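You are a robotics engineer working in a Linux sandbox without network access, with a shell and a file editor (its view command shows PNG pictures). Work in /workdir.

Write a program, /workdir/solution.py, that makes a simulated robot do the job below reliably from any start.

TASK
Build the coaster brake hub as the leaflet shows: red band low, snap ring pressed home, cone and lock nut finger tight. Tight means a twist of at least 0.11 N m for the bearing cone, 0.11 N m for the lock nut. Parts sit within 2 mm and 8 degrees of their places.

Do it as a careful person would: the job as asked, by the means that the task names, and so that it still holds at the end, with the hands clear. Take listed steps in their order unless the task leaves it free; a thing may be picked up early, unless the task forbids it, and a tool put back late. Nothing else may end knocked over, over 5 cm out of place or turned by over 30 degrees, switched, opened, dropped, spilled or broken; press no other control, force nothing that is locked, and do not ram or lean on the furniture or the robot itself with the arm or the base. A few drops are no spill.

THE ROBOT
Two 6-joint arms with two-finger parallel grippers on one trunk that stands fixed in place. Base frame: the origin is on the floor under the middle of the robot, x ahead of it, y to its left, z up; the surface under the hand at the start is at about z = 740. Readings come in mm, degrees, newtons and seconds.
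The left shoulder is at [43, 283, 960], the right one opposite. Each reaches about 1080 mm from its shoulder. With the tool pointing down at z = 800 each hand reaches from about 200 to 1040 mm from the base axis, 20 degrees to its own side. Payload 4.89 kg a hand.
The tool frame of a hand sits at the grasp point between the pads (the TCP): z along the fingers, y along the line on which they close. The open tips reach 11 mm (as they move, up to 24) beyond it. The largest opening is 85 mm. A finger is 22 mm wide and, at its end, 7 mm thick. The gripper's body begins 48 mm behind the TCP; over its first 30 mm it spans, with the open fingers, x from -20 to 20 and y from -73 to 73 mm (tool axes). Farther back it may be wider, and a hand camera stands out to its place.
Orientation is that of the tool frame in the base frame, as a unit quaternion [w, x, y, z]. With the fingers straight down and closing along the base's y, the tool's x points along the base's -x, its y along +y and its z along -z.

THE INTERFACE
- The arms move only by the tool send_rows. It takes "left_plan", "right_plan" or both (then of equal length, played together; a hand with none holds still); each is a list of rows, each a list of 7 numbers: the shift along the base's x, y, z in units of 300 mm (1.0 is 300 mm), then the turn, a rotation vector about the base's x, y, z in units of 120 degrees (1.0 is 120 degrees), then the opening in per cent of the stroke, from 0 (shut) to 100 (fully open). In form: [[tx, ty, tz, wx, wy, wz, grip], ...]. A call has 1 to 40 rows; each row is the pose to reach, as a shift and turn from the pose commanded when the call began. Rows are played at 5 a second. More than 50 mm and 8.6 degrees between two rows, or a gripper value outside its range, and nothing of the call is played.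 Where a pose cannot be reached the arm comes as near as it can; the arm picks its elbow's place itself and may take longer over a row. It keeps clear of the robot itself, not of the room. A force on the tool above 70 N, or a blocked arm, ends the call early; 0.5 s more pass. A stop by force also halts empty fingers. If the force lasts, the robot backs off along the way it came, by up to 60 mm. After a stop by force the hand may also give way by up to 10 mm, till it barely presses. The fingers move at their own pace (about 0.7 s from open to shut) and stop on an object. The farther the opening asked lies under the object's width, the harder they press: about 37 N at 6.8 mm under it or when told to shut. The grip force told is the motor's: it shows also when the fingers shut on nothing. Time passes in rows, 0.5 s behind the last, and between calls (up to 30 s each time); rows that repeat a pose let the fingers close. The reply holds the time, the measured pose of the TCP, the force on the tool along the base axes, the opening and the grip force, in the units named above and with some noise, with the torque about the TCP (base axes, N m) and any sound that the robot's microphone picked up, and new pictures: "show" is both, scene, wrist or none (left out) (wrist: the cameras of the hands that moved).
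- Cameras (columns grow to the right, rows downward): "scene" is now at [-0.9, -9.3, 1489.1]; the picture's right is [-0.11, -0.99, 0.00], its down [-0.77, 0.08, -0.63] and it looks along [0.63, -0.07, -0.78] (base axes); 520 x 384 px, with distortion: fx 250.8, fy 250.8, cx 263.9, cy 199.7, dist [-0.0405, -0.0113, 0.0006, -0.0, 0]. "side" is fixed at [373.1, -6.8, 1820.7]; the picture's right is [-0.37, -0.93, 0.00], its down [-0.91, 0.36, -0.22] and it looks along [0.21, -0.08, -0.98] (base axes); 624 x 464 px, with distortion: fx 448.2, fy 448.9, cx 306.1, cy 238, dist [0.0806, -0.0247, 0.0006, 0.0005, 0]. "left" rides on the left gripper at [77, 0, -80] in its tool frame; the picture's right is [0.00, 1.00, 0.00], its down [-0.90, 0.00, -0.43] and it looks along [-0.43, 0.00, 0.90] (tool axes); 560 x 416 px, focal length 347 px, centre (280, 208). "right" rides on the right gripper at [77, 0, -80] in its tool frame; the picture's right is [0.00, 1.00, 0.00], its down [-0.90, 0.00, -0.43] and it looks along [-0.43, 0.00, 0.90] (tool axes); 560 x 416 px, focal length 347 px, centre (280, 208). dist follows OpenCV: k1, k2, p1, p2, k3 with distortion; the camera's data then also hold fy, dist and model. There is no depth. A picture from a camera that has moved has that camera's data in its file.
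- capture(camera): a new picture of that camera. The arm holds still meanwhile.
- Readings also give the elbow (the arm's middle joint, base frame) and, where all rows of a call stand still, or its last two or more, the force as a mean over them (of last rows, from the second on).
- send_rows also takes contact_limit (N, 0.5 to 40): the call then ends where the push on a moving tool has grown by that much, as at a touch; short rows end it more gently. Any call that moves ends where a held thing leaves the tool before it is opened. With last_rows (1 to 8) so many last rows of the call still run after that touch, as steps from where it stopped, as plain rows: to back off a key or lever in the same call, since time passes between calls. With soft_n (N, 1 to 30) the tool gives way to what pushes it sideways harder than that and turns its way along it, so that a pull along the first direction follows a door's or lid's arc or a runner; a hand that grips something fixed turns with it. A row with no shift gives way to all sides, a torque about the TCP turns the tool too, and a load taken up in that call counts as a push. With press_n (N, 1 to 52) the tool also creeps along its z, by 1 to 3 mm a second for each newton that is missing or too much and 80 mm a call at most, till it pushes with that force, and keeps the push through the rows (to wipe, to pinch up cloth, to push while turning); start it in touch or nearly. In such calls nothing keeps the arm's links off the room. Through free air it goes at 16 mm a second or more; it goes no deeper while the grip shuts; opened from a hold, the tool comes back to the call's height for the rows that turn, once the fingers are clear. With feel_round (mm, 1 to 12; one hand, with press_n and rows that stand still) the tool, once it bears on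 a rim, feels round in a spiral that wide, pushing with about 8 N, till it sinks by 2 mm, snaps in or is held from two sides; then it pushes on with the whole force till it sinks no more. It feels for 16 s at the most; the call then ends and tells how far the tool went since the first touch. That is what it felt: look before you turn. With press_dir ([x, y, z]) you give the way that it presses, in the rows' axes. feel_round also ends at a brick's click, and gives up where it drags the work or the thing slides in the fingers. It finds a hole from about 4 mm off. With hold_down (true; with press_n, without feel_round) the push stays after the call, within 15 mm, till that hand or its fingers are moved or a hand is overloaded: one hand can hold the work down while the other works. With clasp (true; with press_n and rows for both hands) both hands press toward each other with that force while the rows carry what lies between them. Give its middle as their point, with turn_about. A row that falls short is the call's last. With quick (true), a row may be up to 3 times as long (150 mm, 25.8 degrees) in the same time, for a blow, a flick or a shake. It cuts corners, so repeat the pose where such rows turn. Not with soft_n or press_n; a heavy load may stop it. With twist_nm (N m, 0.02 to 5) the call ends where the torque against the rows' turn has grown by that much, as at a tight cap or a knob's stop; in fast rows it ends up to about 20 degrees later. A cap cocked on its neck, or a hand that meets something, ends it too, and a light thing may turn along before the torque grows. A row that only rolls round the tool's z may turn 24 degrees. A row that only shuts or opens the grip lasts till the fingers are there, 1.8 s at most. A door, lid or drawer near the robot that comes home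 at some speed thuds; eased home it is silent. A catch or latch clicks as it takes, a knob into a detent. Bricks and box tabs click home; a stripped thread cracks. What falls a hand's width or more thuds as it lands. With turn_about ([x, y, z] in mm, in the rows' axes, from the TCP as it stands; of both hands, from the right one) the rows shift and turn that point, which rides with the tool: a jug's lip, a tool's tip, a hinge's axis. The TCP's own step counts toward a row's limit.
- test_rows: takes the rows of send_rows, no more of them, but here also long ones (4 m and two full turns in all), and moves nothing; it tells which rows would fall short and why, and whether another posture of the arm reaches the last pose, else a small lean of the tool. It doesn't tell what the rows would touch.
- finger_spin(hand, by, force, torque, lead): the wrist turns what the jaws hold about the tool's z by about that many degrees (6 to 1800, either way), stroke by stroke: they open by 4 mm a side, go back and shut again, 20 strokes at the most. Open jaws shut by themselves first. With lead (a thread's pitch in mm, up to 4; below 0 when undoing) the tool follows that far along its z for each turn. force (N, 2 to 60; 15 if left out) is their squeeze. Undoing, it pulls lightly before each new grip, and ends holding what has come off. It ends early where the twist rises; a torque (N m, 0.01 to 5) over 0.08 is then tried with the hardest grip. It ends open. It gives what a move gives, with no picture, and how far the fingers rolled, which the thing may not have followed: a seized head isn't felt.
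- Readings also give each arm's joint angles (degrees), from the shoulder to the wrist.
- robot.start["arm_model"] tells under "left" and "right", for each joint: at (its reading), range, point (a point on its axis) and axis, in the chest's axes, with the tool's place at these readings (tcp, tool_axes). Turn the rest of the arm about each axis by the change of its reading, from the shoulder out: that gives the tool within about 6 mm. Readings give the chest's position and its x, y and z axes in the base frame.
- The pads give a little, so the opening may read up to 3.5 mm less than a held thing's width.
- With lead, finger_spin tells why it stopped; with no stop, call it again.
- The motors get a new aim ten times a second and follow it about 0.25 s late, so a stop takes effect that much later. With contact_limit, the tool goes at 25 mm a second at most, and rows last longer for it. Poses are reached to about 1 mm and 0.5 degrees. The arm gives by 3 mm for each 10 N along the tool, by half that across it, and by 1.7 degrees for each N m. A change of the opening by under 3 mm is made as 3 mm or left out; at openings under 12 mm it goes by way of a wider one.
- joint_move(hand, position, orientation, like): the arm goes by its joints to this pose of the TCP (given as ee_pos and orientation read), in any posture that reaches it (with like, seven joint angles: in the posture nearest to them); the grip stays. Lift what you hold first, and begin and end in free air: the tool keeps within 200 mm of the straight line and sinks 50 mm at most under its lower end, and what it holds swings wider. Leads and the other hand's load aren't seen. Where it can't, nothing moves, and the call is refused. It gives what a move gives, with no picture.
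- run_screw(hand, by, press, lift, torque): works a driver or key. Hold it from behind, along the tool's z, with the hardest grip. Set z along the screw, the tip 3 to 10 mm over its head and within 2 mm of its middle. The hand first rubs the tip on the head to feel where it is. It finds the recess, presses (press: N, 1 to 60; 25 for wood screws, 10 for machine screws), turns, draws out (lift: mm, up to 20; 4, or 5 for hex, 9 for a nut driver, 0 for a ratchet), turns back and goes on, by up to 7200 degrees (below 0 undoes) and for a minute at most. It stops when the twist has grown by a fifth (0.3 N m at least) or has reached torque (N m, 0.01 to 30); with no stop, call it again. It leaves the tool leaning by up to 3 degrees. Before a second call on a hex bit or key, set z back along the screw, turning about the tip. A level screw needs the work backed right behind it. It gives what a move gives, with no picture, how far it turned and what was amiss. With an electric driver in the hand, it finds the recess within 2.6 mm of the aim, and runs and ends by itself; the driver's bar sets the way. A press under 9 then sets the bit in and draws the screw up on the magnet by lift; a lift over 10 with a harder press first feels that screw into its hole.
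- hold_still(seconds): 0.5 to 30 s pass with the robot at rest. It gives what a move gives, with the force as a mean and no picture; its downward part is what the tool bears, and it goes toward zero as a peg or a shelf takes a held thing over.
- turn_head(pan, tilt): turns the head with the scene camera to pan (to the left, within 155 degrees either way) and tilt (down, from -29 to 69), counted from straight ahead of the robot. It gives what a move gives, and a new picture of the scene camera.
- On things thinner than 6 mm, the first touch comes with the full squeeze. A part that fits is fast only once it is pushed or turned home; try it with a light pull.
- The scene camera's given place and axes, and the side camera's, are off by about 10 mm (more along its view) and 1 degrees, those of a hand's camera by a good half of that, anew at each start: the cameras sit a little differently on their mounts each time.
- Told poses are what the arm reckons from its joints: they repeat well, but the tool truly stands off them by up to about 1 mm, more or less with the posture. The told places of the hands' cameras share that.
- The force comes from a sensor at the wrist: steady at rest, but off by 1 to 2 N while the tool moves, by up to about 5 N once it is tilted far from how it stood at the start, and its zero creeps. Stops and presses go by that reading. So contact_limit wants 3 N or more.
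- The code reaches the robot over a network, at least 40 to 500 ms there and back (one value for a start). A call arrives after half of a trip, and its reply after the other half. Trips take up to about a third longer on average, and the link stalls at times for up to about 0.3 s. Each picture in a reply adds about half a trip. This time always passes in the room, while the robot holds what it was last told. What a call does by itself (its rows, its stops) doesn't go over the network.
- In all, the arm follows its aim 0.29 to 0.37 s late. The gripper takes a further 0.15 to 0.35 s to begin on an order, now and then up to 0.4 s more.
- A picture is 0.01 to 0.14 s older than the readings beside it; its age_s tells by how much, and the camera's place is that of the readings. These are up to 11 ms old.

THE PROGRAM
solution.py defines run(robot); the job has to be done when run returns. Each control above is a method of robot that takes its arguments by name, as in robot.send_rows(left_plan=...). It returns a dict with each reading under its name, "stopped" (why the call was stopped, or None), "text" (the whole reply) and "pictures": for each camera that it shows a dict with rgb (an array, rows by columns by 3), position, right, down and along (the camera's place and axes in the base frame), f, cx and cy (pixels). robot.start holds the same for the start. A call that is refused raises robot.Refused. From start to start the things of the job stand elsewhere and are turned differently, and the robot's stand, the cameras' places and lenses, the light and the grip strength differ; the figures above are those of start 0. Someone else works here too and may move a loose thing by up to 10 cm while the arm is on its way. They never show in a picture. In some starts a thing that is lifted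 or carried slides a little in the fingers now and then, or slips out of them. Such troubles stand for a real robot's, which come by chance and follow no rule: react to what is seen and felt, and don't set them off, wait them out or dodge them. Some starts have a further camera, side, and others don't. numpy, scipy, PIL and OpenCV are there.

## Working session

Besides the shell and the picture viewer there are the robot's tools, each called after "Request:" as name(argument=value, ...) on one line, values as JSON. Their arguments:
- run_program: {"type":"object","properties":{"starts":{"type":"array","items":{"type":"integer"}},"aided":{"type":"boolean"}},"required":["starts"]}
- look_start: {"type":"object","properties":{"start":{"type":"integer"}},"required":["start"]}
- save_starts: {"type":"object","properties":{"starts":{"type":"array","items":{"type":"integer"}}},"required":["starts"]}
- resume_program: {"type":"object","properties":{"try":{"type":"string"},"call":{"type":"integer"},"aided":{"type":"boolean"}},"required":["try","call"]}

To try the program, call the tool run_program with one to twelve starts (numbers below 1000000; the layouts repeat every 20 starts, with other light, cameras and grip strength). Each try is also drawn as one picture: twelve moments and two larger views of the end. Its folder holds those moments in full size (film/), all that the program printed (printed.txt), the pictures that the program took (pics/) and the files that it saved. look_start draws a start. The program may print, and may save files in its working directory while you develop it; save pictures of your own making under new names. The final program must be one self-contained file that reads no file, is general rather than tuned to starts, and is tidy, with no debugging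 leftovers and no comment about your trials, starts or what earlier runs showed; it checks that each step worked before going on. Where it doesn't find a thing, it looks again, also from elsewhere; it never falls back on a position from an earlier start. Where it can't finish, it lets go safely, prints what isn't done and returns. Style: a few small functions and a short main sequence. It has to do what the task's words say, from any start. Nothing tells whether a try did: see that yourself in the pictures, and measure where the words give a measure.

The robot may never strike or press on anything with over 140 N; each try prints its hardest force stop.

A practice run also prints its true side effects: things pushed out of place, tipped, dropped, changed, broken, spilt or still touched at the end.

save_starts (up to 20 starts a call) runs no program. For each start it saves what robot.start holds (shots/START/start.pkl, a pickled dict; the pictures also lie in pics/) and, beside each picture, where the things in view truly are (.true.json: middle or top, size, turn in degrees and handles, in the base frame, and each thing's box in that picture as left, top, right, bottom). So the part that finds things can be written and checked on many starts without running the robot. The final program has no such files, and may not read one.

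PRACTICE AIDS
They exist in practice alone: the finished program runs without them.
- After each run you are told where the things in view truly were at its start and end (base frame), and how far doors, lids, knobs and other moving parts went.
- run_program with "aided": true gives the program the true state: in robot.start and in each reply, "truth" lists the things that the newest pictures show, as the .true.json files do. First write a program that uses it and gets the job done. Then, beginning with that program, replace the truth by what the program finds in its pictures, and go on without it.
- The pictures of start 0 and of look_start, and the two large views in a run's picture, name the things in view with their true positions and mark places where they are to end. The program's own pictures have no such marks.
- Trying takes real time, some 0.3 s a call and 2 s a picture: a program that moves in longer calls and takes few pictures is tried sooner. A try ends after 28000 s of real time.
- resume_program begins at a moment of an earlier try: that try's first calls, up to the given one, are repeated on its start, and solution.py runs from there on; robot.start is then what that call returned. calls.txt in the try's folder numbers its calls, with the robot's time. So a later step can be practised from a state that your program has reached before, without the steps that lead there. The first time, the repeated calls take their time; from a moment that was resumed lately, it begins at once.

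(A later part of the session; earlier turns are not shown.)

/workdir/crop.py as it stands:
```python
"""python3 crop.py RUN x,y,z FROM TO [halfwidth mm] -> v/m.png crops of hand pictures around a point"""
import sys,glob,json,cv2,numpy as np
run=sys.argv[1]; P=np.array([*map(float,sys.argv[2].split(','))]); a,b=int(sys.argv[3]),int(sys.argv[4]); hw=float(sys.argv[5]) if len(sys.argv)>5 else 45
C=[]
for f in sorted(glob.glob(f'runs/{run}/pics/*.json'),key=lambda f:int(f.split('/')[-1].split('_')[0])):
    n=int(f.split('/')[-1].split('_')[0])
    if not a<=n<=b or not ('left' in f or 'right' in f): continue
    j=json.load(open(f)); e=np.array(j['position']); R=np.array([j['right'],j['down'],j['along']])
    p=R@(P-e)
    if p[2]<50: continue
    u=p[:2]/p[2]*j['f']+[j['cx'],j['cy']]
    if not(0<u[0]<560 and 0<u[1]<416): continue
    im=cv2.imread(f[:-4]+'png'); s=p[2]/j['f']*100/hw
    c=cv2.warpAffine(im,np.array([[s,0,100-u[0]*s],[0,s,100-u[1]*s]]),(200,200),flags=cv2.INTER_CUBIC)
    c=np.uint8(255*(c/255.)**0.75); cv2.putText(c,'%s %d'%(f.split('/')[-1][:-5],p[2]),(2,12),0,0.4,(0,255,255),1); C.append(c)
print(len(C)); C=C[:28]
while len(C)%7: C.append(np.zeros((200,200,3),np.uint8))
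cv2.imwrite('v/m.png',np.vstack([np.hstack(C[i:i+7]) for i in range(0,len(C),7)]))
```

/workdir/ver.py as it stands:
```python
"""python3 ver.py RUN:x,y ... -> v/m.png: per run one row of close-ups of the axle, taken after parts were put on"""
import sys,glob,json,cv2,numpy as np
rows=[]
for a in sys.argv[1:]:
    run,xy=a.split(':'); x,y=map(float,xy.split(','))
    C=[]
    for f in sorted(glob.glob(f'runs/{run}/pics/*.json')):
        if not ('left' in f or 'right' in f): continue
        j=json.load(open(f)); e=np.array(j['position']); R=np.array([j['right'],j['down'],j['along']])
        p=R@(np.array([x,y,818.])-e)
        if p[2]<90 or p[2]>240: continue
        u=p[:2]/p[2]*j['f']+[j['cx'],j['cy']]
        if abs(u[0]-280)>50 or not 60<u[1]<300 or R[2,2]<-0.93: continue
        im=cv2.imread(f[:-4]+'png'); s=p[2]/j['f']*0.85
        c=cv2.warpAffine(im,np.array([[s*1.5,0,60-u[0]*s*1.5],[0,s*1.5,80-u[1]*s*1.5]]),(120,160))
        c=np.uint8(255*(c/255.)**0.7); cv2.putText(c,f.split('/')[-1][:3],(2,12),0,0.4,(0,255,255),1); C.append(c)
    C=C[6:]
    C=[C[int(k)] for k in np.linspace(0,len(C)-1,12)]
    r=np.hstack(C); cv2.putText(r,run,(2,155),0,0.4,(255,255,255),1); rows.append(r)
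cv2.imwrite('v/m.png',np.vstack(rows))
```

View /workdir/v/a.png

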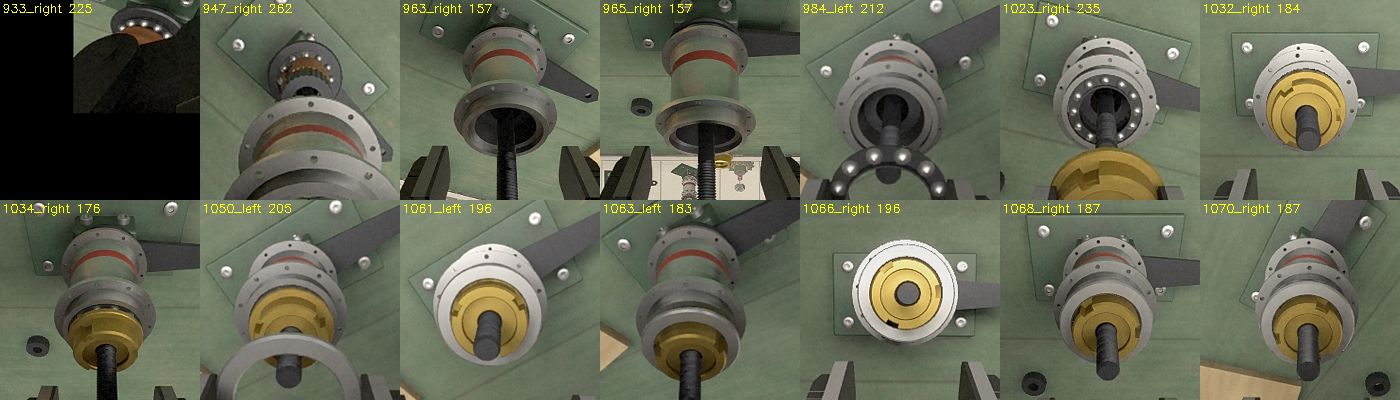

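View /workdir/v/b.png

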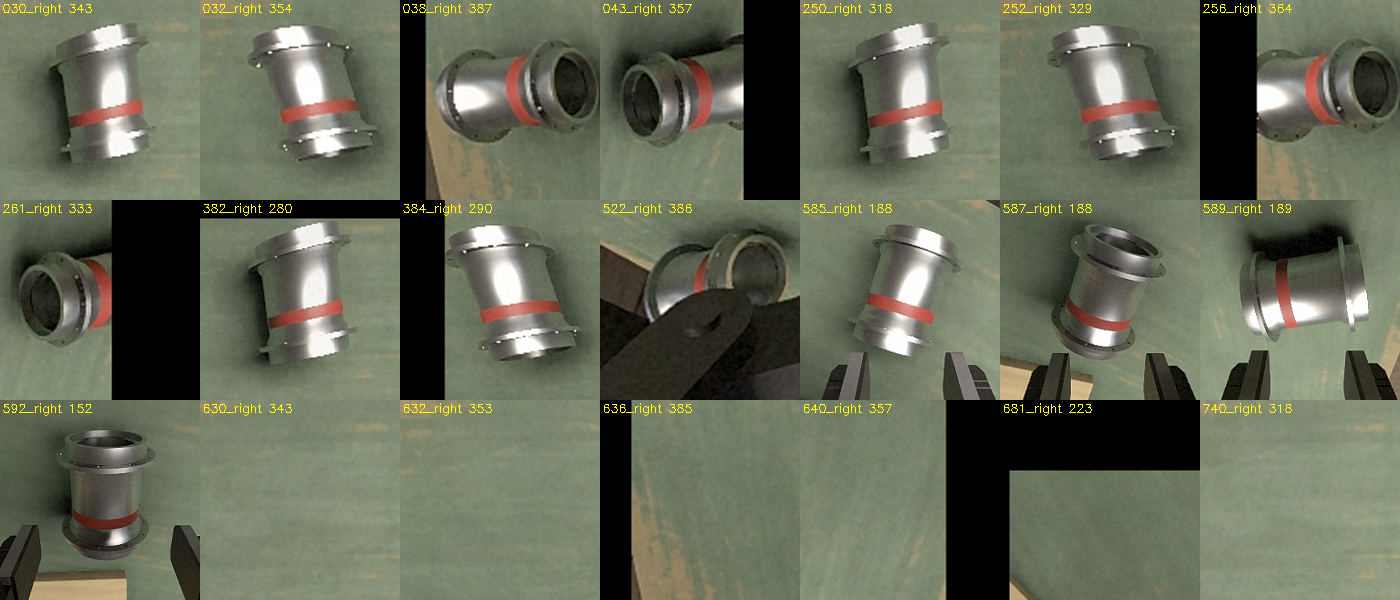

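```bash
cd /workdir && python3 - <<'EOF'
import cv2,numpy as np,glob
fs=[f'runs/069_start139/pics/{n}_right.png' for n in (592,630,632,675,677,679,681,683,685,689,696,707)]
C=[]
for f in fs:
    im=cv2.imread(f)
    if im is None: continue
    im=cv2.resize(np.uint8(255*(im/255.)**0.75),(350,260)); cv2.putText(im,f.split('/')[-1],(2,12),0,0.45,(0,255,255),1); C.append(im)
while len(C)%4: C.append(np.zeros_like(C[0]))
cv2.imwrite('v/m.png',np.vstack([np.hstack(C[i:i+4]) for i in range(0,len(C),4)]))
EOF
cat src/e_find.py | sed -n 1,175p
```

```text
# ---------------------------------------------------------------- finding things

CELL = 3.0
GRID = np.stack(np.meshgrid(np.arange(240, 1080, CELL), np.arange(-660, 660, CELL), [TABLE]), -1)[:, :, 0]


def ground(points, bodies, inset=0.0):
    """The points, moved to the height of the table or of the board or base plate that they lie over by more than the inset."""
    height = np.full(points.shape[:-1], TABLE)
    for body in bodies:
        if body.kind in GROUND:
            top = body.shape.layers[0]
            height[top.distance(apply(inv(body.T), points) * [1, 1, 0] + top.z1 / 2 * Z) < -inset] = TABLE + top.z1
    return np.concatenate([points[..., :2], height[..., None]], -1)


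def mosaic(views, material, points, known=()):
    """How much the views agree that they show the material at the points."""
    total, count = 0, 0.3
    for view in views:
        pixels, free = view.project(points), view.open_to_view(known)
        weight = view.inside(pixels) * (np.linalg.norm(points - view.eye, axis=-1) < 580)
        total, count = total + weight * sample(view.materials[material] * free, pixels), count + weight * sample(free, pixels)
    return np.float32(total / count)


def contrast_kernel(mask, band):
    """Weights that take the mean inside the mask, less the mean of a band around it."""
    rim = cv2.dilate(mask, cv2.getStructuringElement(cv2.MORPH_ELLIPSE, (2 * band + 1,) * 2)) - mask
    return np.float32(mask / max(mask.sum(), 1) - rim / max(rim.sum(), 1))


def match_flat(layers, yaws):
    """The best poses on the table for flat outlines, each given with a mosaic that it should stand out in."""
    found = []
    for yaw in yaws:
        score = 0
        for image, outlines, band in layers:
            half = int(max(abs(outline).max() for outline in outlines) * 1.42 / CELL) + band + 1
            mask = np.zeros((2 * half + 1,) * 2, np.uint8)
            for outline in outlines:
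                cv2.fillPoly(mask, [np.int32((outline @ turn(yaw * Z)[:2, :2].T / CELL + half) * 16)], 1, shift=4)
            score = score + cv2.filter2D(image, -1, contrast_kernel(mask, band), borderType=cv2.BORDER_CONSTANT)
        found.append((score.max(), pose(GRID.reshape(-1, 3)[score.argmax()]) @ turn(yaw * Z)))
    return max(found, key=lambda item: item[0])


def find_table(views):
    """Per cell of the grid, how far inside the table top it lies."""
    green = cv2.morphologyEx(np.uint8(mosaic(views, "table", GRID) > 0.6), cv2.MORPH_OPEN, np.ones((7, 7)))
    if not green.any():
        raise Failed("the table is not to be seen")
    top = cv2.fillConvexPoly(np.zeros_like(green), cv2.convexHull(cv2.findNonZero(green)), 1)
    return cv2.distanceTransform(np.pad(top, 1), cv2.DIST_L2, 3)[1:-1, 1:-1] * CELL


def find_furniture(views, table):
    """The two boards, the fixture and the leaflet."""
    flat, yaws, found = freedom([3, 3, 0], [0, 0, 3]), range(0, 360, 4), []
    wood, steel = mosaic(views, "wood", GRID + 12 * Z), mosaic(views, "steel", GRID + 25 * Z)
    for kind, seats in SEATS.items():
        outlines = [SHAPES[part].layers[-1].loops[0] + at[:2] for part, at, _ in seats if part not in METALS]
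        board = Body(kind, match_flat([(wood, SHAPES[kind].layers[0].loops, 4), (steel / 2, outlines, 2)], yaws)[1])
        fit(board, views, flat)
        wood[board.distance(GRID + 6 * Z) < 0] = 0
        found.append(board)
    steel = mosaic(views, "steel", GRID + 33 * Z) * (ground(GRID, found)[..., 2] == TABLE) * (table > 0)
    found.append(Body("fixture", match_flat([(steel, [circle(20), np.array(ARM_OUTLINE)], 3)], yaws)[1]))
    fit(found[-1], views, flat)
    paper = mosaic(views, "steel", GRID + 3 * Z, found) * (GRID[..., 0] > found[-1].T[0, 3] + 50)
    front = [(paper, [rectangle(0, 60, -210, 210)], 5), (-paper, [rectangle(-20, 0, -210, 210)], 1)]
    found.append(Body("leaflet", match_flat(front, range(-40, 41, 2))[1] @ turn(90 * X)))
    return found


@functools.lru_cache(None)
def rests(kind, tilt):
    """The poses in which a part may rest at that tilt, its middle over the origin."""
    shape, found = SHAPES[kind], []
    spins = range(0, 360, 45 if tilt else 15) if kind == "brake shoe" else [30] if tilt == 90 else PHASES.get(kind, [0])
    period = 180 if tilt == 90 and kind not in TWO_FACED else 360
    yaws = range(0, period, 45 if tilt in LEANING[kind] else 20) if tilt % 180 else [0]
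    for yaw, spin in itertools.product(yaws, spins):
        T = turn(yaw * Z) @ turn(tilt * Y) @ turn(spin * Z)
        found.append(shifted(T, -apply(T, shape.middle) * [1, 1, 0] - apply(T, shape.points)[:, 2].min() * Z))
    return found


class Patch:
    """The part of a view around a point, at about a millimetre to the pixel, as evidence for a material."""

    def __init__(self, view, centre, radius, material, known):
        self.view, self.size = view, 2 * int(radius) + 1
        self.scale = (centre - view.eye) @ view.T[:3, 2] / view.focal
        self.corner = view.project(centre) - int(radius) / self.scale
        free, warp = view.open_to_view(known), np.c_[np.eye(2), -self.corner] * self.scale
        self.free, self.evidence = (cv2.warpAffine(cv2.GaussianBlur(image, (0, 0), 0.3 / self.scale), warp, (self.size,) * 2)
                                    for image in (free, free * view.materials[material]))

    def project(self, points):
        return (self.view.project(points) - self.corner) * self.scale

    def rate(self, body, shifts):
        """For shifts of the body: how well its silhouette stands out, and how much of it can be seen."""
        mask = body.paint(np.zeros((self.size,) * 2, np.uint8), self.project)
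        left, top, width, height = cv2.boundingRect(mask)
        mask = np.pad(mask[top:top + height, left:left + width], 4)
        at = self.project(body.middle + shifts) - self.project(body.middle) + [left - 4, top - 4]
        return [sample(cv2.filter2D(image, -1, kernel, anchor=(0, 0), borderType=cv2.BORDER_CONSTANT), at)
                for image, kernel in ((self.evidence, contrast_kernel(mask, 4)),
                                      (self.free, np.float32(mask / max(mask.sum(), 1))))]


def patches(views, kind, centre, reach, known):
    """Patches of the nearest views that show the place."""
    views = [view for view in views if view.inside(view.project(centre), 5) and 60 < (centre - view.eye) @ view.T[:3, 2] < 520]
    views = sorted(views, key=lambda view: np.linalg.norm(centre - view.eye))[:7]
    return [Patch(view, centre, 1.3 * (SHAPES[kind].radius + reach) + 8, METALS.get(kind, "steel"), known) for view in views]


def standing_out(body, near, shifts=np.zeros((1, 3))):
    contrast, seen = np.sum([patch.rate(body, shifts) for patch in near], 0)
    return contrast / np.maximum(seen, 0.4 + 0.2 * len(near))


def evidence(body, views, known):
    """How well the views show the body's place, and how well the body stands out there."""
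    near = patches(views, body.kind, body.middle, 3, known)
    if not near:
        return 0, 0
    shifts = np.array([(x, y, 0) for x in range(-3, 4) for y in range(-3, 4)])
    return sum(patch.rate(body, shifts)[1][24] for patch in near), standing_out(body, near, shifts).max()


def missing(body, views, known):
    seen, contrast = evidence(body, views, known)
    body.last = (seen, contrast)  #dev
    return seen > 0.7 and contrast < 0.2


def seen_pixels(points, view, covers):
    """The pixels of those points that the view shows."""
    hidden = np.any([cover.hides(points, view.eye) for cover in (*covers, *view.fingers)], 0)
    return view.project(points[view.inside(view.project(points)) & ~hidden])


def band_share(shell, views):
    """How much of the place where the shell should have its band is red."""
    band, reds = apply(shell.T, np.c_[circle(21.6), np.full(60, 25)]), [0]
    for view in views:
        pixels = seen_pixels(band, view, [shell])
        if len(pixels):
            tint = sample(view.tints() - view.arm.table_tint, pixels)
            reds.extend((tint[:, 0] > 0.4) & (tint[:, 1] > -0.15))
    return np.mean(reds)


def copper_share(shoe, views, bodies):
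    """How much of the place where a shoe should have its back shows neither steel nor paint."""
    back, bare = np.array([(*polar(16.6, way), height) for way in range(-65, 66, 5) for height in range(6, 23, 4)]), [0]
    for view in views:
        facing = angle(back * [1, 1, 0], apply(inv(shoe.T), view.eye) - back) < 75
        pixels = seen_pixels(apply(shoe.T, back[facing]), view, bodies)
        if len(pixels):
            bare.extend(sample(view.materials["steel"] + view.materials["table"], pixels))
    return 1 - np.mean(bare)


def fit_resting(body, views, known, propped):
    """Fits a part that rests flat or, if propped, leans on something. A shoe on its side may also have rolled."""
    moves, reaches = freedom([3, 3, 3 * propped], [6 * propped, 6 * propped, 8]), (5, 3, 2, 1.5)
    if body.kind == "brake shoe" and abs(body.T[2, 2]) < 0.9:
        rolling, floor = moves.copy(), body.lowest
```

View /workdir/v/m.png

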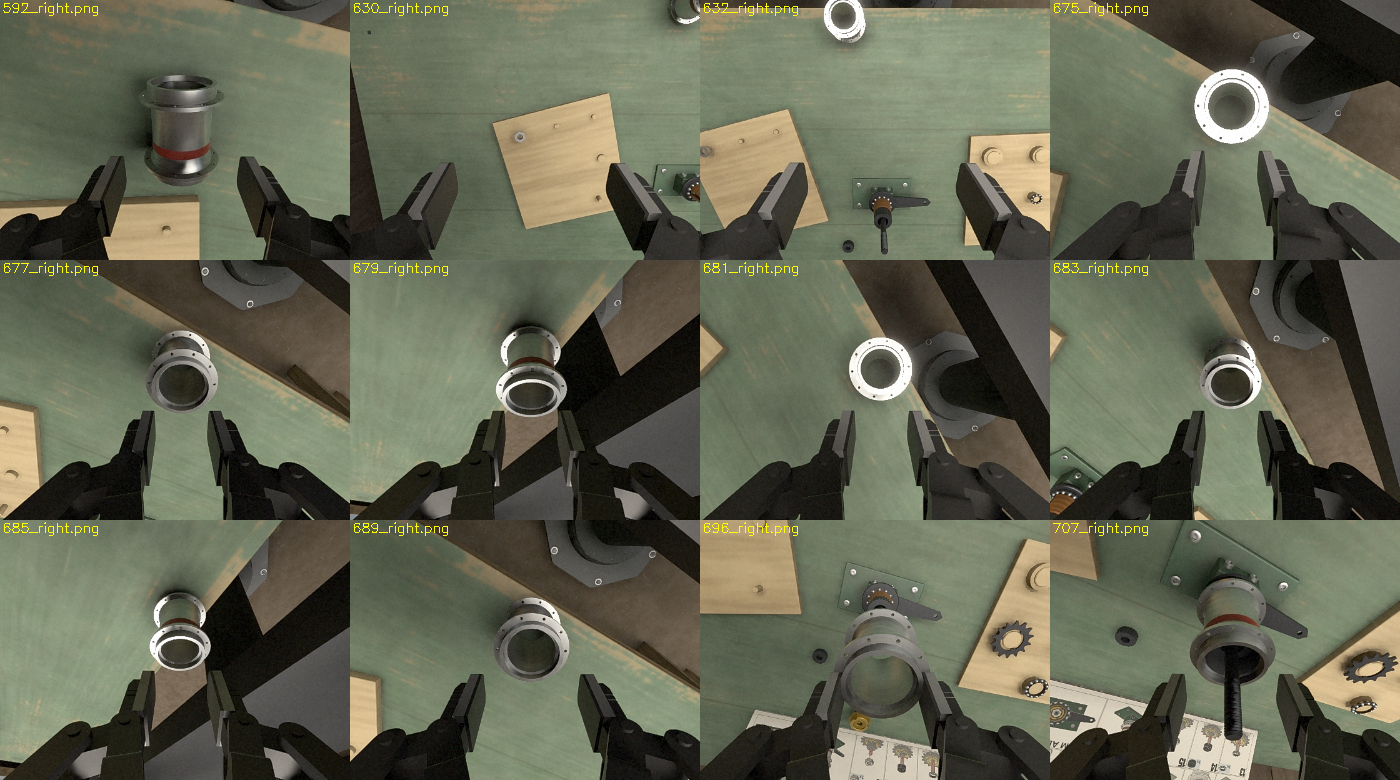

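Request:
run_program(starts=[142,143,144,145,146,147])

```text
start 142: the program ran to its end; ended at 2559 s after 1045 calls; force stops 0; side effects: none; picture: runs/070_start142/film.png
truly, at the start (base frame, mm): large dust cover middle [641.0, 157.0, 764.0], turned -74.0 degrees; large ball ring middle [617.0, 244.0, 765.0], turned -74.0 degrees; clutch spring middle [853.0, -370.0, 748.0], turned 177.0 degrees; brake shoe middle [631.0, -355.0, 753.0], turned 34.0 degrees; brake shoe middle [665.0, -238.0, 753.0], turned -39.0 degrees; clutch cone middle [610.0, -12.0, 752.0], turned -93.0 degrees; hub shell middle [756.0, 21.0, 778.0], turned -125.0 degrees; large ball ring middle [782.0, 285.0, 765.0], turned -74.0 degrees; driver middle [847.0, 61.0, 760.0], turned -126.0 degrees; small dust cover middle [681.0, 350.0, 763.0], turned -74.0 degrees; hub sprocket middle [733.0, 183.0, 765.0], turned -74.0 degrees; small ball ring middle [704.0, 268.0, 764.0], turned -74.0 degrees; snap ring middle [594.0, 326.0, 764.0], turned -74.0 degrees; bearing cone middle [851.0, -239.0, 757.0], turned -146.0 degrees; lock nut middle [717.0, -314.0, 762.0], turned -91.0 degrees; ring board middle [697.0, 264.0, 753.0], turned -74.0 degrees
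truly, at the end (base frame, mm): large dust cover middle [700.0, -10.0, 776.0], turned 166.0 degrees; large ball ring middle [699.0, -11.0, 781.0], turned -4.0 degrees; clutch spring middle [700.0, -11.0, 803.0], turned 138.0 degrees; brake shoe middle [709.0, -10.0, 798.0], turned -90.0 degrees; brake shoe middle [691.0, -11.0, 798.0], turned -90.0 degrees; clutch cone middle [700.0, -10.0, 819.0], turned 123.0 degrees; hub shell middle [700.0, -11.0, 813.0], turned -153.0 degrees; large ball ring middle [699.0, -11.0, 847.0], turned -108.0 degrees; driver middle [700.0, -10.0, 844.0], turned -135.0 degrees; small dust cover middle [699.0, -10.0, 855.0], turned -119.0 degrees; hub sprocket middle [700.0, -10.0, 858.0], turned -134.0 degrees; small ball ring middle [700.0, -10.0, 863.0], turned -91.0 degrees; snap ring middle [700.0, -10.0, 861.0], turned -30.0 degrees; bearing cone middle [700.0, -10.0, 872.0], turned -129.0 degrees; lock nut middle [700.0, -10.0, 882.0], turned -75.0 degrees
Trouble: the large ball ring does not go down.
Trouble: the right arm was stopped: stopped in row 10 (right hand): the held thing left the tool; the commanded pose is now the measured one.
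Trouble: the right arm was stopped: stopped in row 7 (right hand): the held thing left the tool; the commanded pose is now the measured one.
Trouble: the right arm was stopped: stopped in row 11 (right hand): the held thing left the tool; the commanded pose is now the measured one.
The hub is built.

start 143: the program ran to its end; ended at 1571 s after 592 calls; force stops 0; side effects: none; picture: runs/070_start143/film.png
truly, at the start (base frame, mm): large dust cover middle [605.0, 62.0, 764.0], turned -60.0 degrees; large ball ring middle [561.0, 141.0, 765.0], turned -60.0 degrees; clutch spring middle [711.0, -42.0, 747.0], turned 33.0 degrees; brake shoe middle [678.0, -336.0, 765.0], turned 91.0 degrees; brake shoe middle [511.0, -462.0, 753.0], turned 164.0 degrees; clutch cone middle [453.0, -372.0, 752.0], turned 4.0 degrees; hub shell middle [646.0, -77.0, 775.0], turned -49.0 degrees; large ball ring middle [711.0, 220.0, 765.0], turned -60.0 degrees; driver middle [548.0, -214.0, 772.0], turned -28.0 degrees; small dust cover middle [597.0, 259.0, 763.0], turned -60.0 degrees; hub sprocket middle [688.0, 109.0, 765.0], turned -60.0 degrees; small ball ring middle [639.0, 185.0, 764.0], turned -60.0 degrees; snap ring middle [519.0, 214.0, 764.0], turned -60.0 degrees; bearing cone middle [452.0, -284.0, 745.0], turned -15.0 degrees; lock nut middle [563.0, -382.0, 762.0], turned -85.0 degrees; ring board middle [634.0, 179.0, 753.0], turned -60.0 degrees
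truly, at the end (base frame, mm): large dust cover middle [550.0, -110.0, 776.0], turned -138.0 degrees; large ball ring middle [551.0, -110.0, 781.0], turned -72.0 degrees; clutch spring middle [550.0, -110.0, 803.0], turned 63.0 degrees; brake shoe middle [541.0, -110.0, 798.0], turned 92.0 degrees; brake shoe middle [560.0, -110.0, 798.0], turned -89.0 degrees; clutch cone middle [551.0, -110.0, 819.0], turned 35.0 degrees; hub shell middle [551.0, -110.0, 813.0], turned -48.0 degrees; large ball ring middle [551.0, -110.0, 847.0], turned -89.0 degrees; driver middle [551.0, -111.0, 844.0], turned -25.0 degrees; small dust cover middle [551.0, -111.0, 855.0], turned -29.0 degrees; hub sprocket middle [551.0, -111.0, 858.0], turned -25.0 degrees; small ball ring middle [551.0, -111.0, 863.0], turned -74.0 degrees; snap ring middle [551.0, -111.0, 861.0], turned -123.0 degrees; bearing cone middle [550.0, -110.0, 872.0], turned 0.0 degrees; lock nut middle [550.0, -110.0, 882.0], turned -75.0 degrees
The hub is built.

start 144: the program ran to its end; ended at 1659 s after 659 calls; force stops 0; side effects: none; picture: runs/070_start144/film.png
truly, at the start (base frame, mm): large dust cover middle [601.0, 174.0, 764.0], turned -64.0 degrees; large ball ring middle [562.0, 255.0, 765.0], turned -64.0 degrees; clutch spring middle [611.0, -343.0, 748.0], turned 0.0 degrees; brake shoe middle [442.0, -204.0, 753.0], turned -84.0 degrees; brake shoe middle [650.0, -165.0, 765.0], turned 69.0 degrees; clutch cone middle [610.0, -46.0, 755.0], turned -95.0 degrees; hub shell middle [738.0, -188.0, 776.0], turned -35.0 degrees; large ball ring middle [717.0, 325.0, 765.0], turned -64.0 degrees; driver middle [451.0, -85.0, 760.0], turned 74.0 degrees;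 small dust cover middle [605.0, 371.0, 763.0], turned -64.0 degrees; hub sprocket middle [687.0, 216.0, 765.0], turned -64.0 degrees; small ball ring middle [643.0, 295.0, 764.0], turned -64.0 degrees; snap ring middle [524.0, 331.0, 764.0], turned -64.0 degrees; bearing cone middle [581.0, -437.0, 745.0], turned 93.0 degrees; lock nut middle [504.0, -278.0, 762.0], turned -89.0 degrees; hub parts board middle [590.0, -212.0, 754.0], turned -89.0 degrees
truly, at the end (base frame, mm): large dust cover middle [550.0, -10.0, 776.0], turned -91.0 degrees; large ball ring middle [550.0, -10.0, 781.0], turned -75.0 degrees; clutch spring middle [549.0, -10.0, 803.0], turned -88.0 degrees; brake shoe middle [560.0, -9.0, 798.0], turned -89.0 degrees; brake shoe middle [540.0, -10.0, 798.0], turned 90.0 degrees; clutch cone middle [550.0, -10.0, 819.0], turned -26.0 degrees; hub shell middle [550.0, -10.0, 813.0], turned -6.0 degrees; large ball ring middle [550.0, -11.0, 847.0], turned -105.0 degrees; driver middle [550.0, -10.0, 844.0], turned 82.0 degrees; small dust cover middle [551.0, -10.0, 855.0], turned -29.0 degrees; hub sprocket middle [551.0, -10.0, 858.0], turned -39.0 degrees; small ball ring middle [550.0, -10.0, 863.0], turned -60.0 degrees; snap ring middle [550.0, -10.0, 861.0], turned -121.0 degrees; bearing cone middle [550.0, -10.0, 872.0], turned 141.0 degrees; lock nut middle [550.0, -10.0, 882.0], turned -59.0 degrees
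The hub is built.

start 145: the program ran to its end; ended at 1569 s after 690 calls; force stops 0; side effects: none; picture: runs/070_start145/film.png
truly, at the start (base frame, mm): large dust cover middle [584.0, 175.0, 764.0], turned -73.0 degrees; large ball ring middle [558.0, 261.0, 765.0], turned -73.0 degrees; clutch spring middle [470.0, -129.0, 747.0], turned 146.0 degrees; brake shoe middle [579.0, -187.0, 765.0], turned 149.0 degrees; brake shoe middle [510.0, -224.0, 765.0], turned 111.0 degrees; clutch cone middle [778.0, -273.0, 752.0], turned 30.0 degrees; hub shell middle [625.0, -85.0, 775.0], turned -85.0 degrees; large ball ring middle [722.0, 306.0, 765.0], turned -73.0 degrees; driver middle [677.0, -375.0, 760.0], turned 143.0 degrees; small dust cover middle [619.0, 369.0, 763.0], turned -73.0 degrees; hub sprocket middle [675.0, 203.0, 765.0], turned -73.0 degrees; small ball ring middle [644.0, 288.0, 764.0], turned -73.0 degrees; snap ring middle [533.0, 342.0, 764.0], turned -73.0 degrees; bearing cone middle [331.0, -207.0, 745.0], turned 41.0 degrees; lock nut middle [525.0, -290.0, 762.0], turned -90.0 degrees; hub parts board middle [612.0, -225.0, 754.0], turned -90.0 degrees
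truly, at the end (base frame, mm): large dust cover middle [550.0, -10.0, 776.0], turned -106.0 degrees; large ball ring middle [551.0, -10.0, 781.0], turned -118.0 degrees; clutch spring middle [551.0, -10.0, 803.0], turned 161.0 degrees; brake shoe middle [560.0, -10.0, 798.0], turned -90.0 degrees; brake shoe middle [541.0, -10.0, 798.0], turned 89.0 degrees; clutch cone middle [550.0, -10.0, 819.0], turned 73.0 degrees; hub shell middle [551.0, -10.0, 813.0], turned -78.0 degrees; large ball ring middle [550.0, -10.0, 847.0], turned -47.0 degrees; driver middle [550.0, -9.0, 844.0], turned -175.0 degrees; small dust cover middle [551.0, -9.0, 855.0], turned -113.0 degrees; hub sprocket middle [550.0, -9.0, 858.0], turned -55.0 degrees; small ball ring middle [551.0, -10.0, 863.0], turned -121.0 degrees; snap ring middle [550.0, -9.0, 861.0], turned -76.0 degrees; bearing cone middle [550.0, -10.0, 872.0], turned 58.0 degrees; lock nut middle [550.0, -10.0, 882.0], turned -61.0 degrees
Trouble: the left arm was stopped: stopped in row 10 (left hand): the held thing left the tool; the commanded pose is now the measured one.
The hub is built.

start 146: the program ran to its end; ended at 2233 s after 888 calls; force stops 0; side effects: none; picture: runs/070_start146/film.png
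truly, at the start (base frame, mm): large dust cover middle [506.0, 296.0, 764.0], turned -119.0 degrees; large ball ring middle [550.0, 374.0, 765.0], turned -119.0 degrees; clutch spring middle [852.0, -305.0, 747.0], turned -75.0 degrees; brake shoe middle [699.0, 52.0, 747.0], turned -95.0 degrees; brake shoe middle [727.0, -343.0, 747.0], turned -6.0 degrees; clutch cone middle [809.0, -91.0, 755.0], turned -147.0 degrees; hub shell middle [830.0, -239.0, 780.0], turned 33.0 degrees; large ball ring middle [696.0, 287.0, 765.0], turned -119.0 degrees; driver middle [780.0, 78.0, 760.0], turned -176.0 degrees; small dust cover middle [670.0, 405.0, 763.0], turned -119.0 degrees; hub sprocket middle [589.0, 250.0, 765.0], turned -119.0 degrees; small ball ring middle [629.0, 331.0, 764.0], turned -119.0 degrees; snap ring middle [592.0, 449.0, 764.0], turned -119.0 degrees; bearing cone middle [818.0, 24.0, 745.0], turned 7.0 degrees; lock nut middle [591.0, -278.0, 762.0], turned -90.0 degrees; ring board middle [621.0, 332.0, 753.0], turned -119.0 degrees
truly, at the end (base frame, mm): large dust cover middle [650.0, 39.0, 776.0], turned -163.0 degrees; large ball ring middle [650.0, 39.0, 781.0], turned -149.0 degrees; clutch spring middle [651.0, 40.0, 803.0], turned -30.0 degrees; brake shoe middle [660.0, 40.0, 798.0], turned -90.0 degrees; brake shoe middle [641.0, 40.0, 798.0], turned 89.0 degrees; clutch cone middle [650.0, 40.0, 819.0], turned -41.0 degrees; hub shell middle [651.0, 40.0, 813.0], turned 62.0 degrees; large ball ring middle [650.0, 40.0, 847.0], turned -137.0 degrees; driver middle [651.0, 40.0, 844.0], turned -114.0 degrees; small dust cover middle [651.0, 40.0, 855.0], turned -102.0 degrees; hub sprocket middle [651.0, 39.0, 858.0],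 turned -113.0 degrees; small ball ring middle [651.0, 40.0, 863.0], turned -135.0 degrees; snap ring middle [651.0, 40.0, 861.0], turned -152.0 degrees; bearing cone middle [650.0, 40.0, 872.0], turned 8.0 degrees; lock nut middle [650.0, 40.0, 882.0], turned -59.0 degrees
Trouble: the driver is no longer where it was.
Trouble: the left arm was stopped: stopped in row 4 (left hand): the held thing left the tool; the commanded pose is now the measured one.
The hub is built.

start 147: the program ran to its end; ended at 1495 s after 614 calls; force stops 0; side effects: none; picture: runs/070_start147/film.png
truly, at the start (base frame, mm): large dust cover middle [467.0, -37.0, 764.0], turned -82.0 degrees; large ball ring middle [455.0, 53.0, 765.0], turned -82.0 degrees; clutch spring middle [766.0, -259.0, 747.0], turned 23.0 degrees; brake shoe middle [644.0, -392.0, 765.0], turned -112.0 degrees; brake shoe middle [594.0, -438.0, 765.0], turned -73.0 degrees; clutch cone middle [763.0, -62.0, 752.0], turned 12.0 degrees; hub shell middle [438.0, -377.0, 775.0], turned 16.0 degrees; large ball ring middle [624.0, 70.0, 765.0], turned -82.0 degrees; driver middle [601.0, -517.0, 760.0], turned -98.0 degrees; small dust cover middle [533.0, 149.0, 763.0], turned -82.0 degrees; hub sprocket middle [561.0, -24.0, 765.0], turned -82.0 degrees; small ball ring middle [544.0, 64.0, 764.0], turned -82.0 degrees; snap ring middle [444.0, 137.0, 764.0], turned -82.0 degrees; bearing cone middle [584.0, -157.0, 751.0], turned 35.0 degrees; lock nut middle [555.0, -419.0, 762.0], turned -87.0 degrees; ring board middle [537.0, 61.0, 753.0], turned -82.0 degrees
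truly, at the end (base frame, mm): large dust cover middle [550.0, -160.0, 776.0], turned -151.0 degrees; large ball ring middle [550.0, -161.0, 781.0], turned -27.0 degrees; clutch spring middle [550.0, -161.0, 803.0], turned 23.0 degrees; brake shoe middle [559.0, -160.0, 798.0], turned -89.0 degrees; brake shoe middle [541.0, -160.0, 798.0], turned 90.0 degrees; clutch cone middle [550.0, -161.0, 819.0], turned 88.0 degrees; hub shell middle [551.0, -161.0, 813.0], turned 46.0 degrees; large ball ring middle [551.0, -161.0, 847.0], turned -104.0 degrees; driver middle [550.0, -161.0, 844.0], turned -51.0 degrees; small dust cover middle [551.0, -161.0, 855.0], turned -161.0 degrees; hub sprocket middle [551.0, -161.0, 858.0], turned -51.0 degrees; small ball ring middle [551.0, -160.0, 863.0], turned -165.0 degrees; snap ring middle [550.0, -161.0, 861.0], turned -90.0 degrees; bearing cone middle [550.0, -160.0, 872.0], turned 54.0 degrees; lock nut middle [550.0, -160.0, 882.0], turned -75.0 degrees
The hub is built.
```

```bash
cd /workdir && python3 ver.py 070_start142:700,-10 070_start143:550,-110 070_start144:550,-10 070_start145:550,-10 070_start146:650,40 070_start147:550,-160 && cp v/m.png v/a.png; python3 crop.py 070_start142 700,-10,800 380 800 40; cp v/m.png v/b.png
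```

```text
67
```

View /workdir/v/a.png

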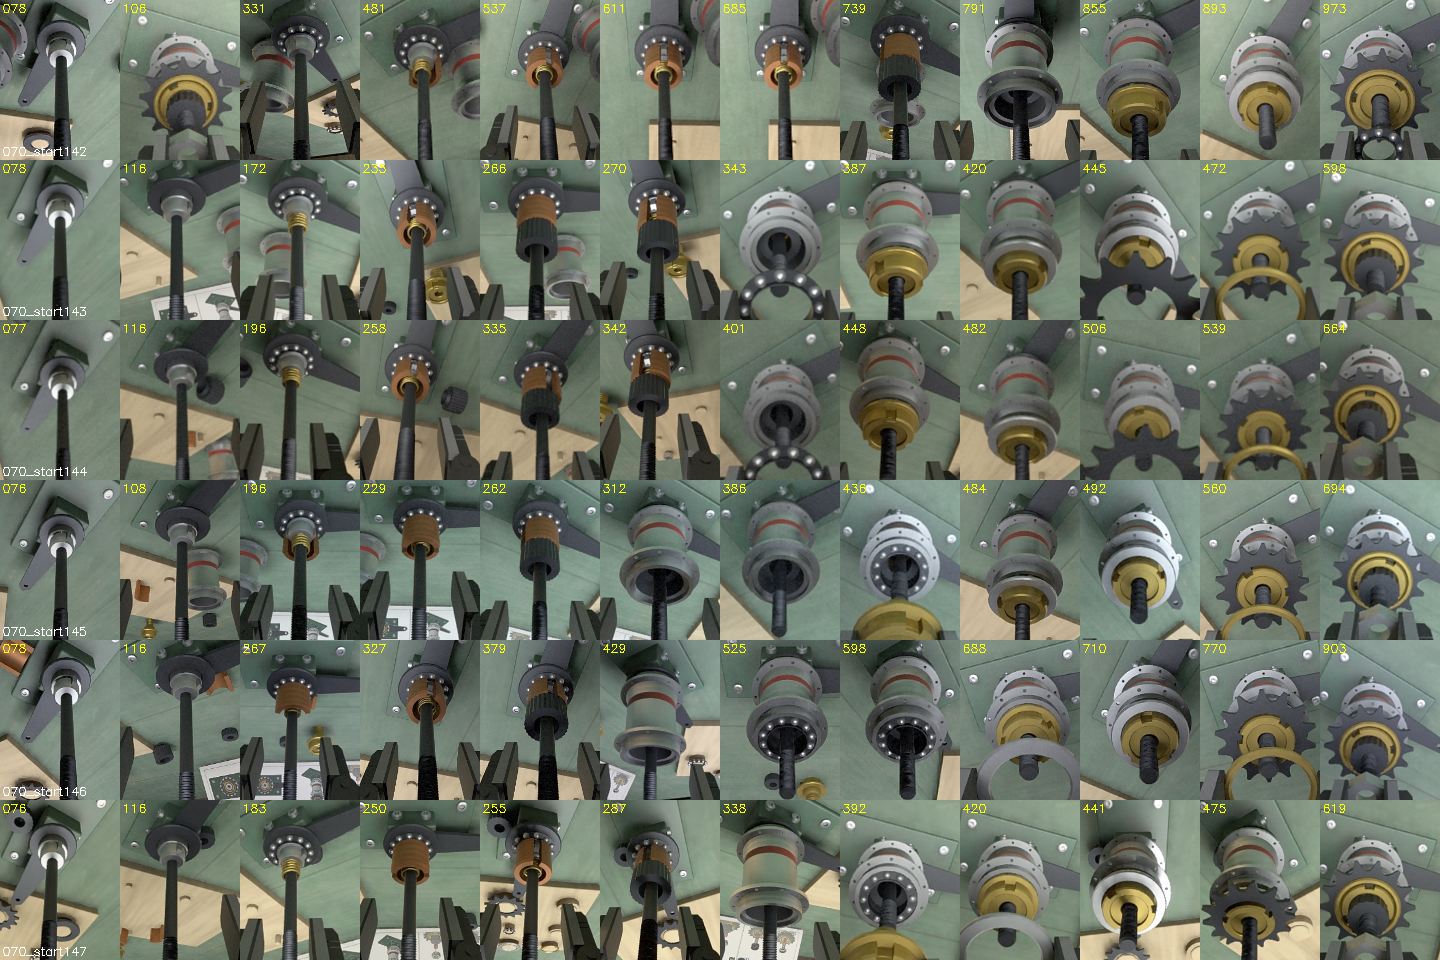

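View /workdir/v/b.png

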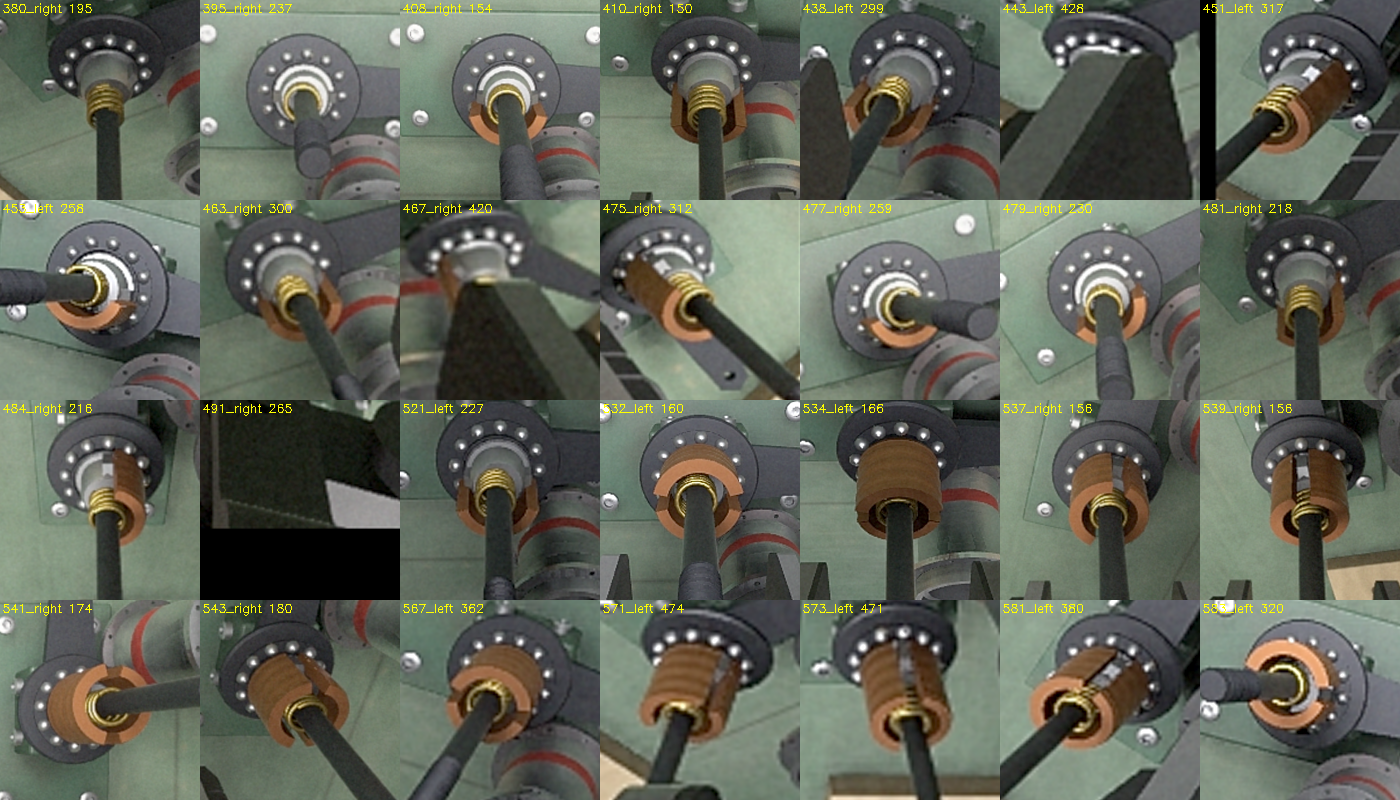

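```bash
cd /workdir; md5sum solution.py final_069.py; sed -n 1,205p solution.py
```

```text
f85411c960c1ae2e9fa0ea48f9283404  solution.py
f85411c960c1ae2e9fa0ea48f9283404  final_069.py
"""Builds the coaster brake hub of the leaflet. Lengths are in mm, angles in degrees, poses are 4 x 4 matrices."""
import collections
import copy
import functools
import itertools

import cv2
import numpy as np
from scipy.optimize import least_squares
from scipy.spatial.transform import Rotation

TABLE = 740.0
X, Y, Z = np.eye(3)


class Failed(Exception):
    """A step did not work."""


class OutOfSight(Failed):
    """A place cannot be looked at."""


# ---------------------------------------------------------------- geometry

def unit(v):
    return v / (np.linalg.norm(v, axis=-1, keepdims=True) + 1e-12)


def pose(at=(0, 0, 0), axes=np.eye(3)):
    T = np.eye(4)
    T[:3, :3], T[:3, 3] = axes, at
    return T


def turn(rotvec, about=(0, 0, 0)):
    R = Rotation.from_rotvec(np.array(rotvec, float), degrees=True).as_matrix()
    return pose(np.asarray(about) - R @ about, R)


def rotvec(T):
    return Rotation.from_matrix(T[..., :3, :3]).as_rotvec(degrees=True)


def inv(T):
    return pose(-T[:3, :3].T @ T[:3, 3], T[:3, :3].T)


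def apply(T, points):
    return np.asarray(points, float) @ T[:3, :3].T + T[:3, 3]


def shifted(T, by):
    return pose(T[:3, 3] + by, T[:3, :3])


def angle(a, b):
    return np.degrees(np.arccos(np.clip(np.sum(unit(a) * unit(b), -1), -1, 1)))


def swing(a, b):
    """The smallest turn that takes direction a to direction b."""
    axis = np.cross(a, b)
    return turn(unit(axis if axis.any() else np.cross(a, [0.6, 0.8, 0.1])) * angle(a, b))


def heading(v):
    return np.degrees(np.arctan2(v[1], v[0]))


def wrap(degrees, period=360):
    return (degrees + period / 2) % period - period / 2


def polar(radius, degrees):
    a = np.radians(degrees)
    return np.stack([radius * np.cos(a), radius * np.sin(a)], -1)


def circle(radius, at=(0, 0)):
    return polar(radius, np.arange(0, 360, 6.0)) + at


def rectangle(x0, x1, y0, y1):
    return np.array([[x0, y0], [x1, y0], [x1, y1], [x0, y1]], float)


class Layer:
    """An outline (anticlockwise, or a radius) with an optional hole, drawn up from z0 to z1."""

    def __init__(self, z0, z1, outline, hole=None):
        self.z0, self.z1 = z0, z1
        self.loops = [circle(o) if np.isscalar(o) else np.array(o, float) for o in (outline, hole) if o is not None]
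        self.loops[1:] = [loop[::-1] for loop in self.loops[1:]]
        self.low, high = self.loops[0].min(0) - 2, self.loops[0].max(0) + 2
        self.cell = max(0.15, (high - self.low).max() / 500)
        mask = np.zeros(np.ceil((high - self.low) / self.cell).astype(int)[::-1] + 1, np.uint8)
        cv2.fillPoly(mask, [np.int32((loop - self.low) / self.cell * 16) for loop in self.loops], 1, shift=4)
        outside, inside = (cv2.distanceTransform(m, cv2.DIST_L2, cv2.DIST_MASK_PRECISE) for m in (1 - mask, mask))
        self.field = (outside - np.maximum(inside - 1, 0)) * self.cell

    def distance(self, p):
        u, v = (p[..., 0] - self.low[0]) / self.cell, (p[..., 1] - self.low[1]) / self.cell
        i, j = np.clip(u, 0, self.field.shape[1] - 1), np.clip(v, 0, self.field.shape[0] - 1)
        flat = self.field[(j + 0.5).astype(int), (i + 0.5).astype(int)]
        beyond = np.hypot(u - i, v - j) * self.cell
        flat = np.where(beyond > 0, np.hypot(beyond + 2, np.maximum(flat - 2, 0)), flat)
        tall = np.maximum(self.z0 - p[..., 2], p[..., 2] - self.z1)
        return np.hypot(np.maximum(flat, 0), np.maximum(tall, 0)) + np.minimum(np.maximum(flat, tall), 0)


class Shape:
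    """A solid made of layers, with sample points along its creases and along painted loops (outline, height)."""

    def __init__(self, *layers, spacing=2.0, painted=()):
        self.layers, self.spacing = [Layer(*layer) for layer in layers], spacing
        points, tangents = ([self.along(loop, z)[k] for loop, z in painted] for k in (0, 1))
        for layer in self.layers:
            for loop, z in itertools.product(layer.loops, (layer.z0, layer.z1)):
                p, t = self.along(loop, z)
                out = np.cross(t, Z)
                solid = sum(self.distance(p + 0.45 * (a * out + b * Z)) < 0 for a in (-1, 1) for b in (-1, 1))
                points.append(p[solid % 2 == 1])
                tangents.append(t[solid % 2 == 1])
        self.points, self.tangents = np.concatenate(points), np.concatenate(tangents)
        self.low, self.high = self.points.min(0), self.points.max(0)
        self.middle = (self.low + self.high) / 2
        self.radius = np.linalg.norm(self.points - self.middle, axis=1).max()

    def along(self, loop, z):
        closed = np.c_[np.r_[loop, loop[:1]], np.full(len(loop) + 1, z)]
        steps = np.diff(closed, axis=0)
        ends = np.r_[0, np.cumsum(np.linalg.norm(steps, axis=1))]
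        count = max(20, int(ends[-1] / self.spacing))
        s = (np.arange(count) + 0.5) * ends[-1] / count
        k, t = np.searchsorted(ends, s) - 1, unit(steps)
        return closed[k] + t[k] * (s - ends[k])[:, None], t[k]

    def distance(self, p):
        return np.minimum.reduce([layer.distance(p) for layer in self.layers])

    def edges(self, eye):
        """Points and tangents of the creases, and of the walls' outlines as seen from the eye."""
        points, tangents = [self.points], [self.tangents]
        for layer in self.layers:
            count = max(1, int((layer.z1 - layer.z0) / self.spacing))
            heights = layer.z0 + (np.arange(count) + 0.5) * (layer.z1 - layer.z0) / count
            for loop in layer.loops:
                step, to_eye = np.roll(loop, -1, 0) - loop, eye[:2] - loop
                facing = step[:, 1] * to_eye[:, 0] > step[:, 0] * to_eye[:, 1]
                for corner in loop[facing != np.roll(facing, 1)]:
                    points.append(np.c_[np.tile(corner, (count, 1)), heights])
                    tangents.append(np.tile(Z, (count, 1)))
        return np.concatenate(points), np.concatenate(tangents)


class Body:
    """A shape at a pose."""

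    def __init__(self, kind, T, shape=None):
        self.kind, self.T, self.shape = kind, T, shape or SHAPES[kind]

    @property
    def middle(self):
        return apply(self.T, self.shape.middle)

    @property
    def lowest(self):
        return apply(self.T, self.shape.points)[:, 2].min()

    def reverse(self):
        """Swaps top and foot."""
        self.T = self.T @ turn(180 * X, self.shape.middle)

    def distance(self, points):
        return self.shape.distance(apply(inv(self.T), points))

    def hides(self, points, eye):
        """Which of the points this body hides from the eye."""
        start = apply(inv(self.T), points)
        ray = apply(inv(self.T), eye) - start
        length = np.linalg.norm(ray, axis=1)
        ray = ray / length[:, None] + 1e-9
        a, b = (self.shape.low - start) / ray, (self.shape.high - start) / ray
        first, last = np.maximum(np.minimum(a, b).max(1), 0.6), np.minimum(np.maximum(a, b).min(1), length)
        hit = last > first
        if hit.any():
            t = first[hit, None] + (last - first)[hit, None] * np.linspace(0, 1, 32) ** 1.3
            hit[hit] = self.shape.distance(start[hit, None] + ray[hit, None] * t[..., None]).min(1) < -0.25
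        return hit

    def paint(self, mask, project, above=-1e9):
        """Fills in the body's silhouette, leaving out the layers that end below the given height of its own."""
        for layer in self.shape.layers:
            if layer.z1 > above:
                faces = [[np.int32(np.clip(project(apply(self.T, np.c_[loop, np.full(len(loop), z)])), -3e3, 3e3) * 16)
                          for loop in layer.loops] for z in (layer.z0, layer.z1)]
                for face in faces:
                    cv2.fillPoly(mask, face, 1, shift=4)
                for a, b in zip(*faces):
                    for quad in np.stack([a, np.roll(a, 1, 0), np.roll(b, 1, 0), b], 1):
                        cv2.fillConvexPoly(mask, quad, 1, shift=4)
        return mask
```

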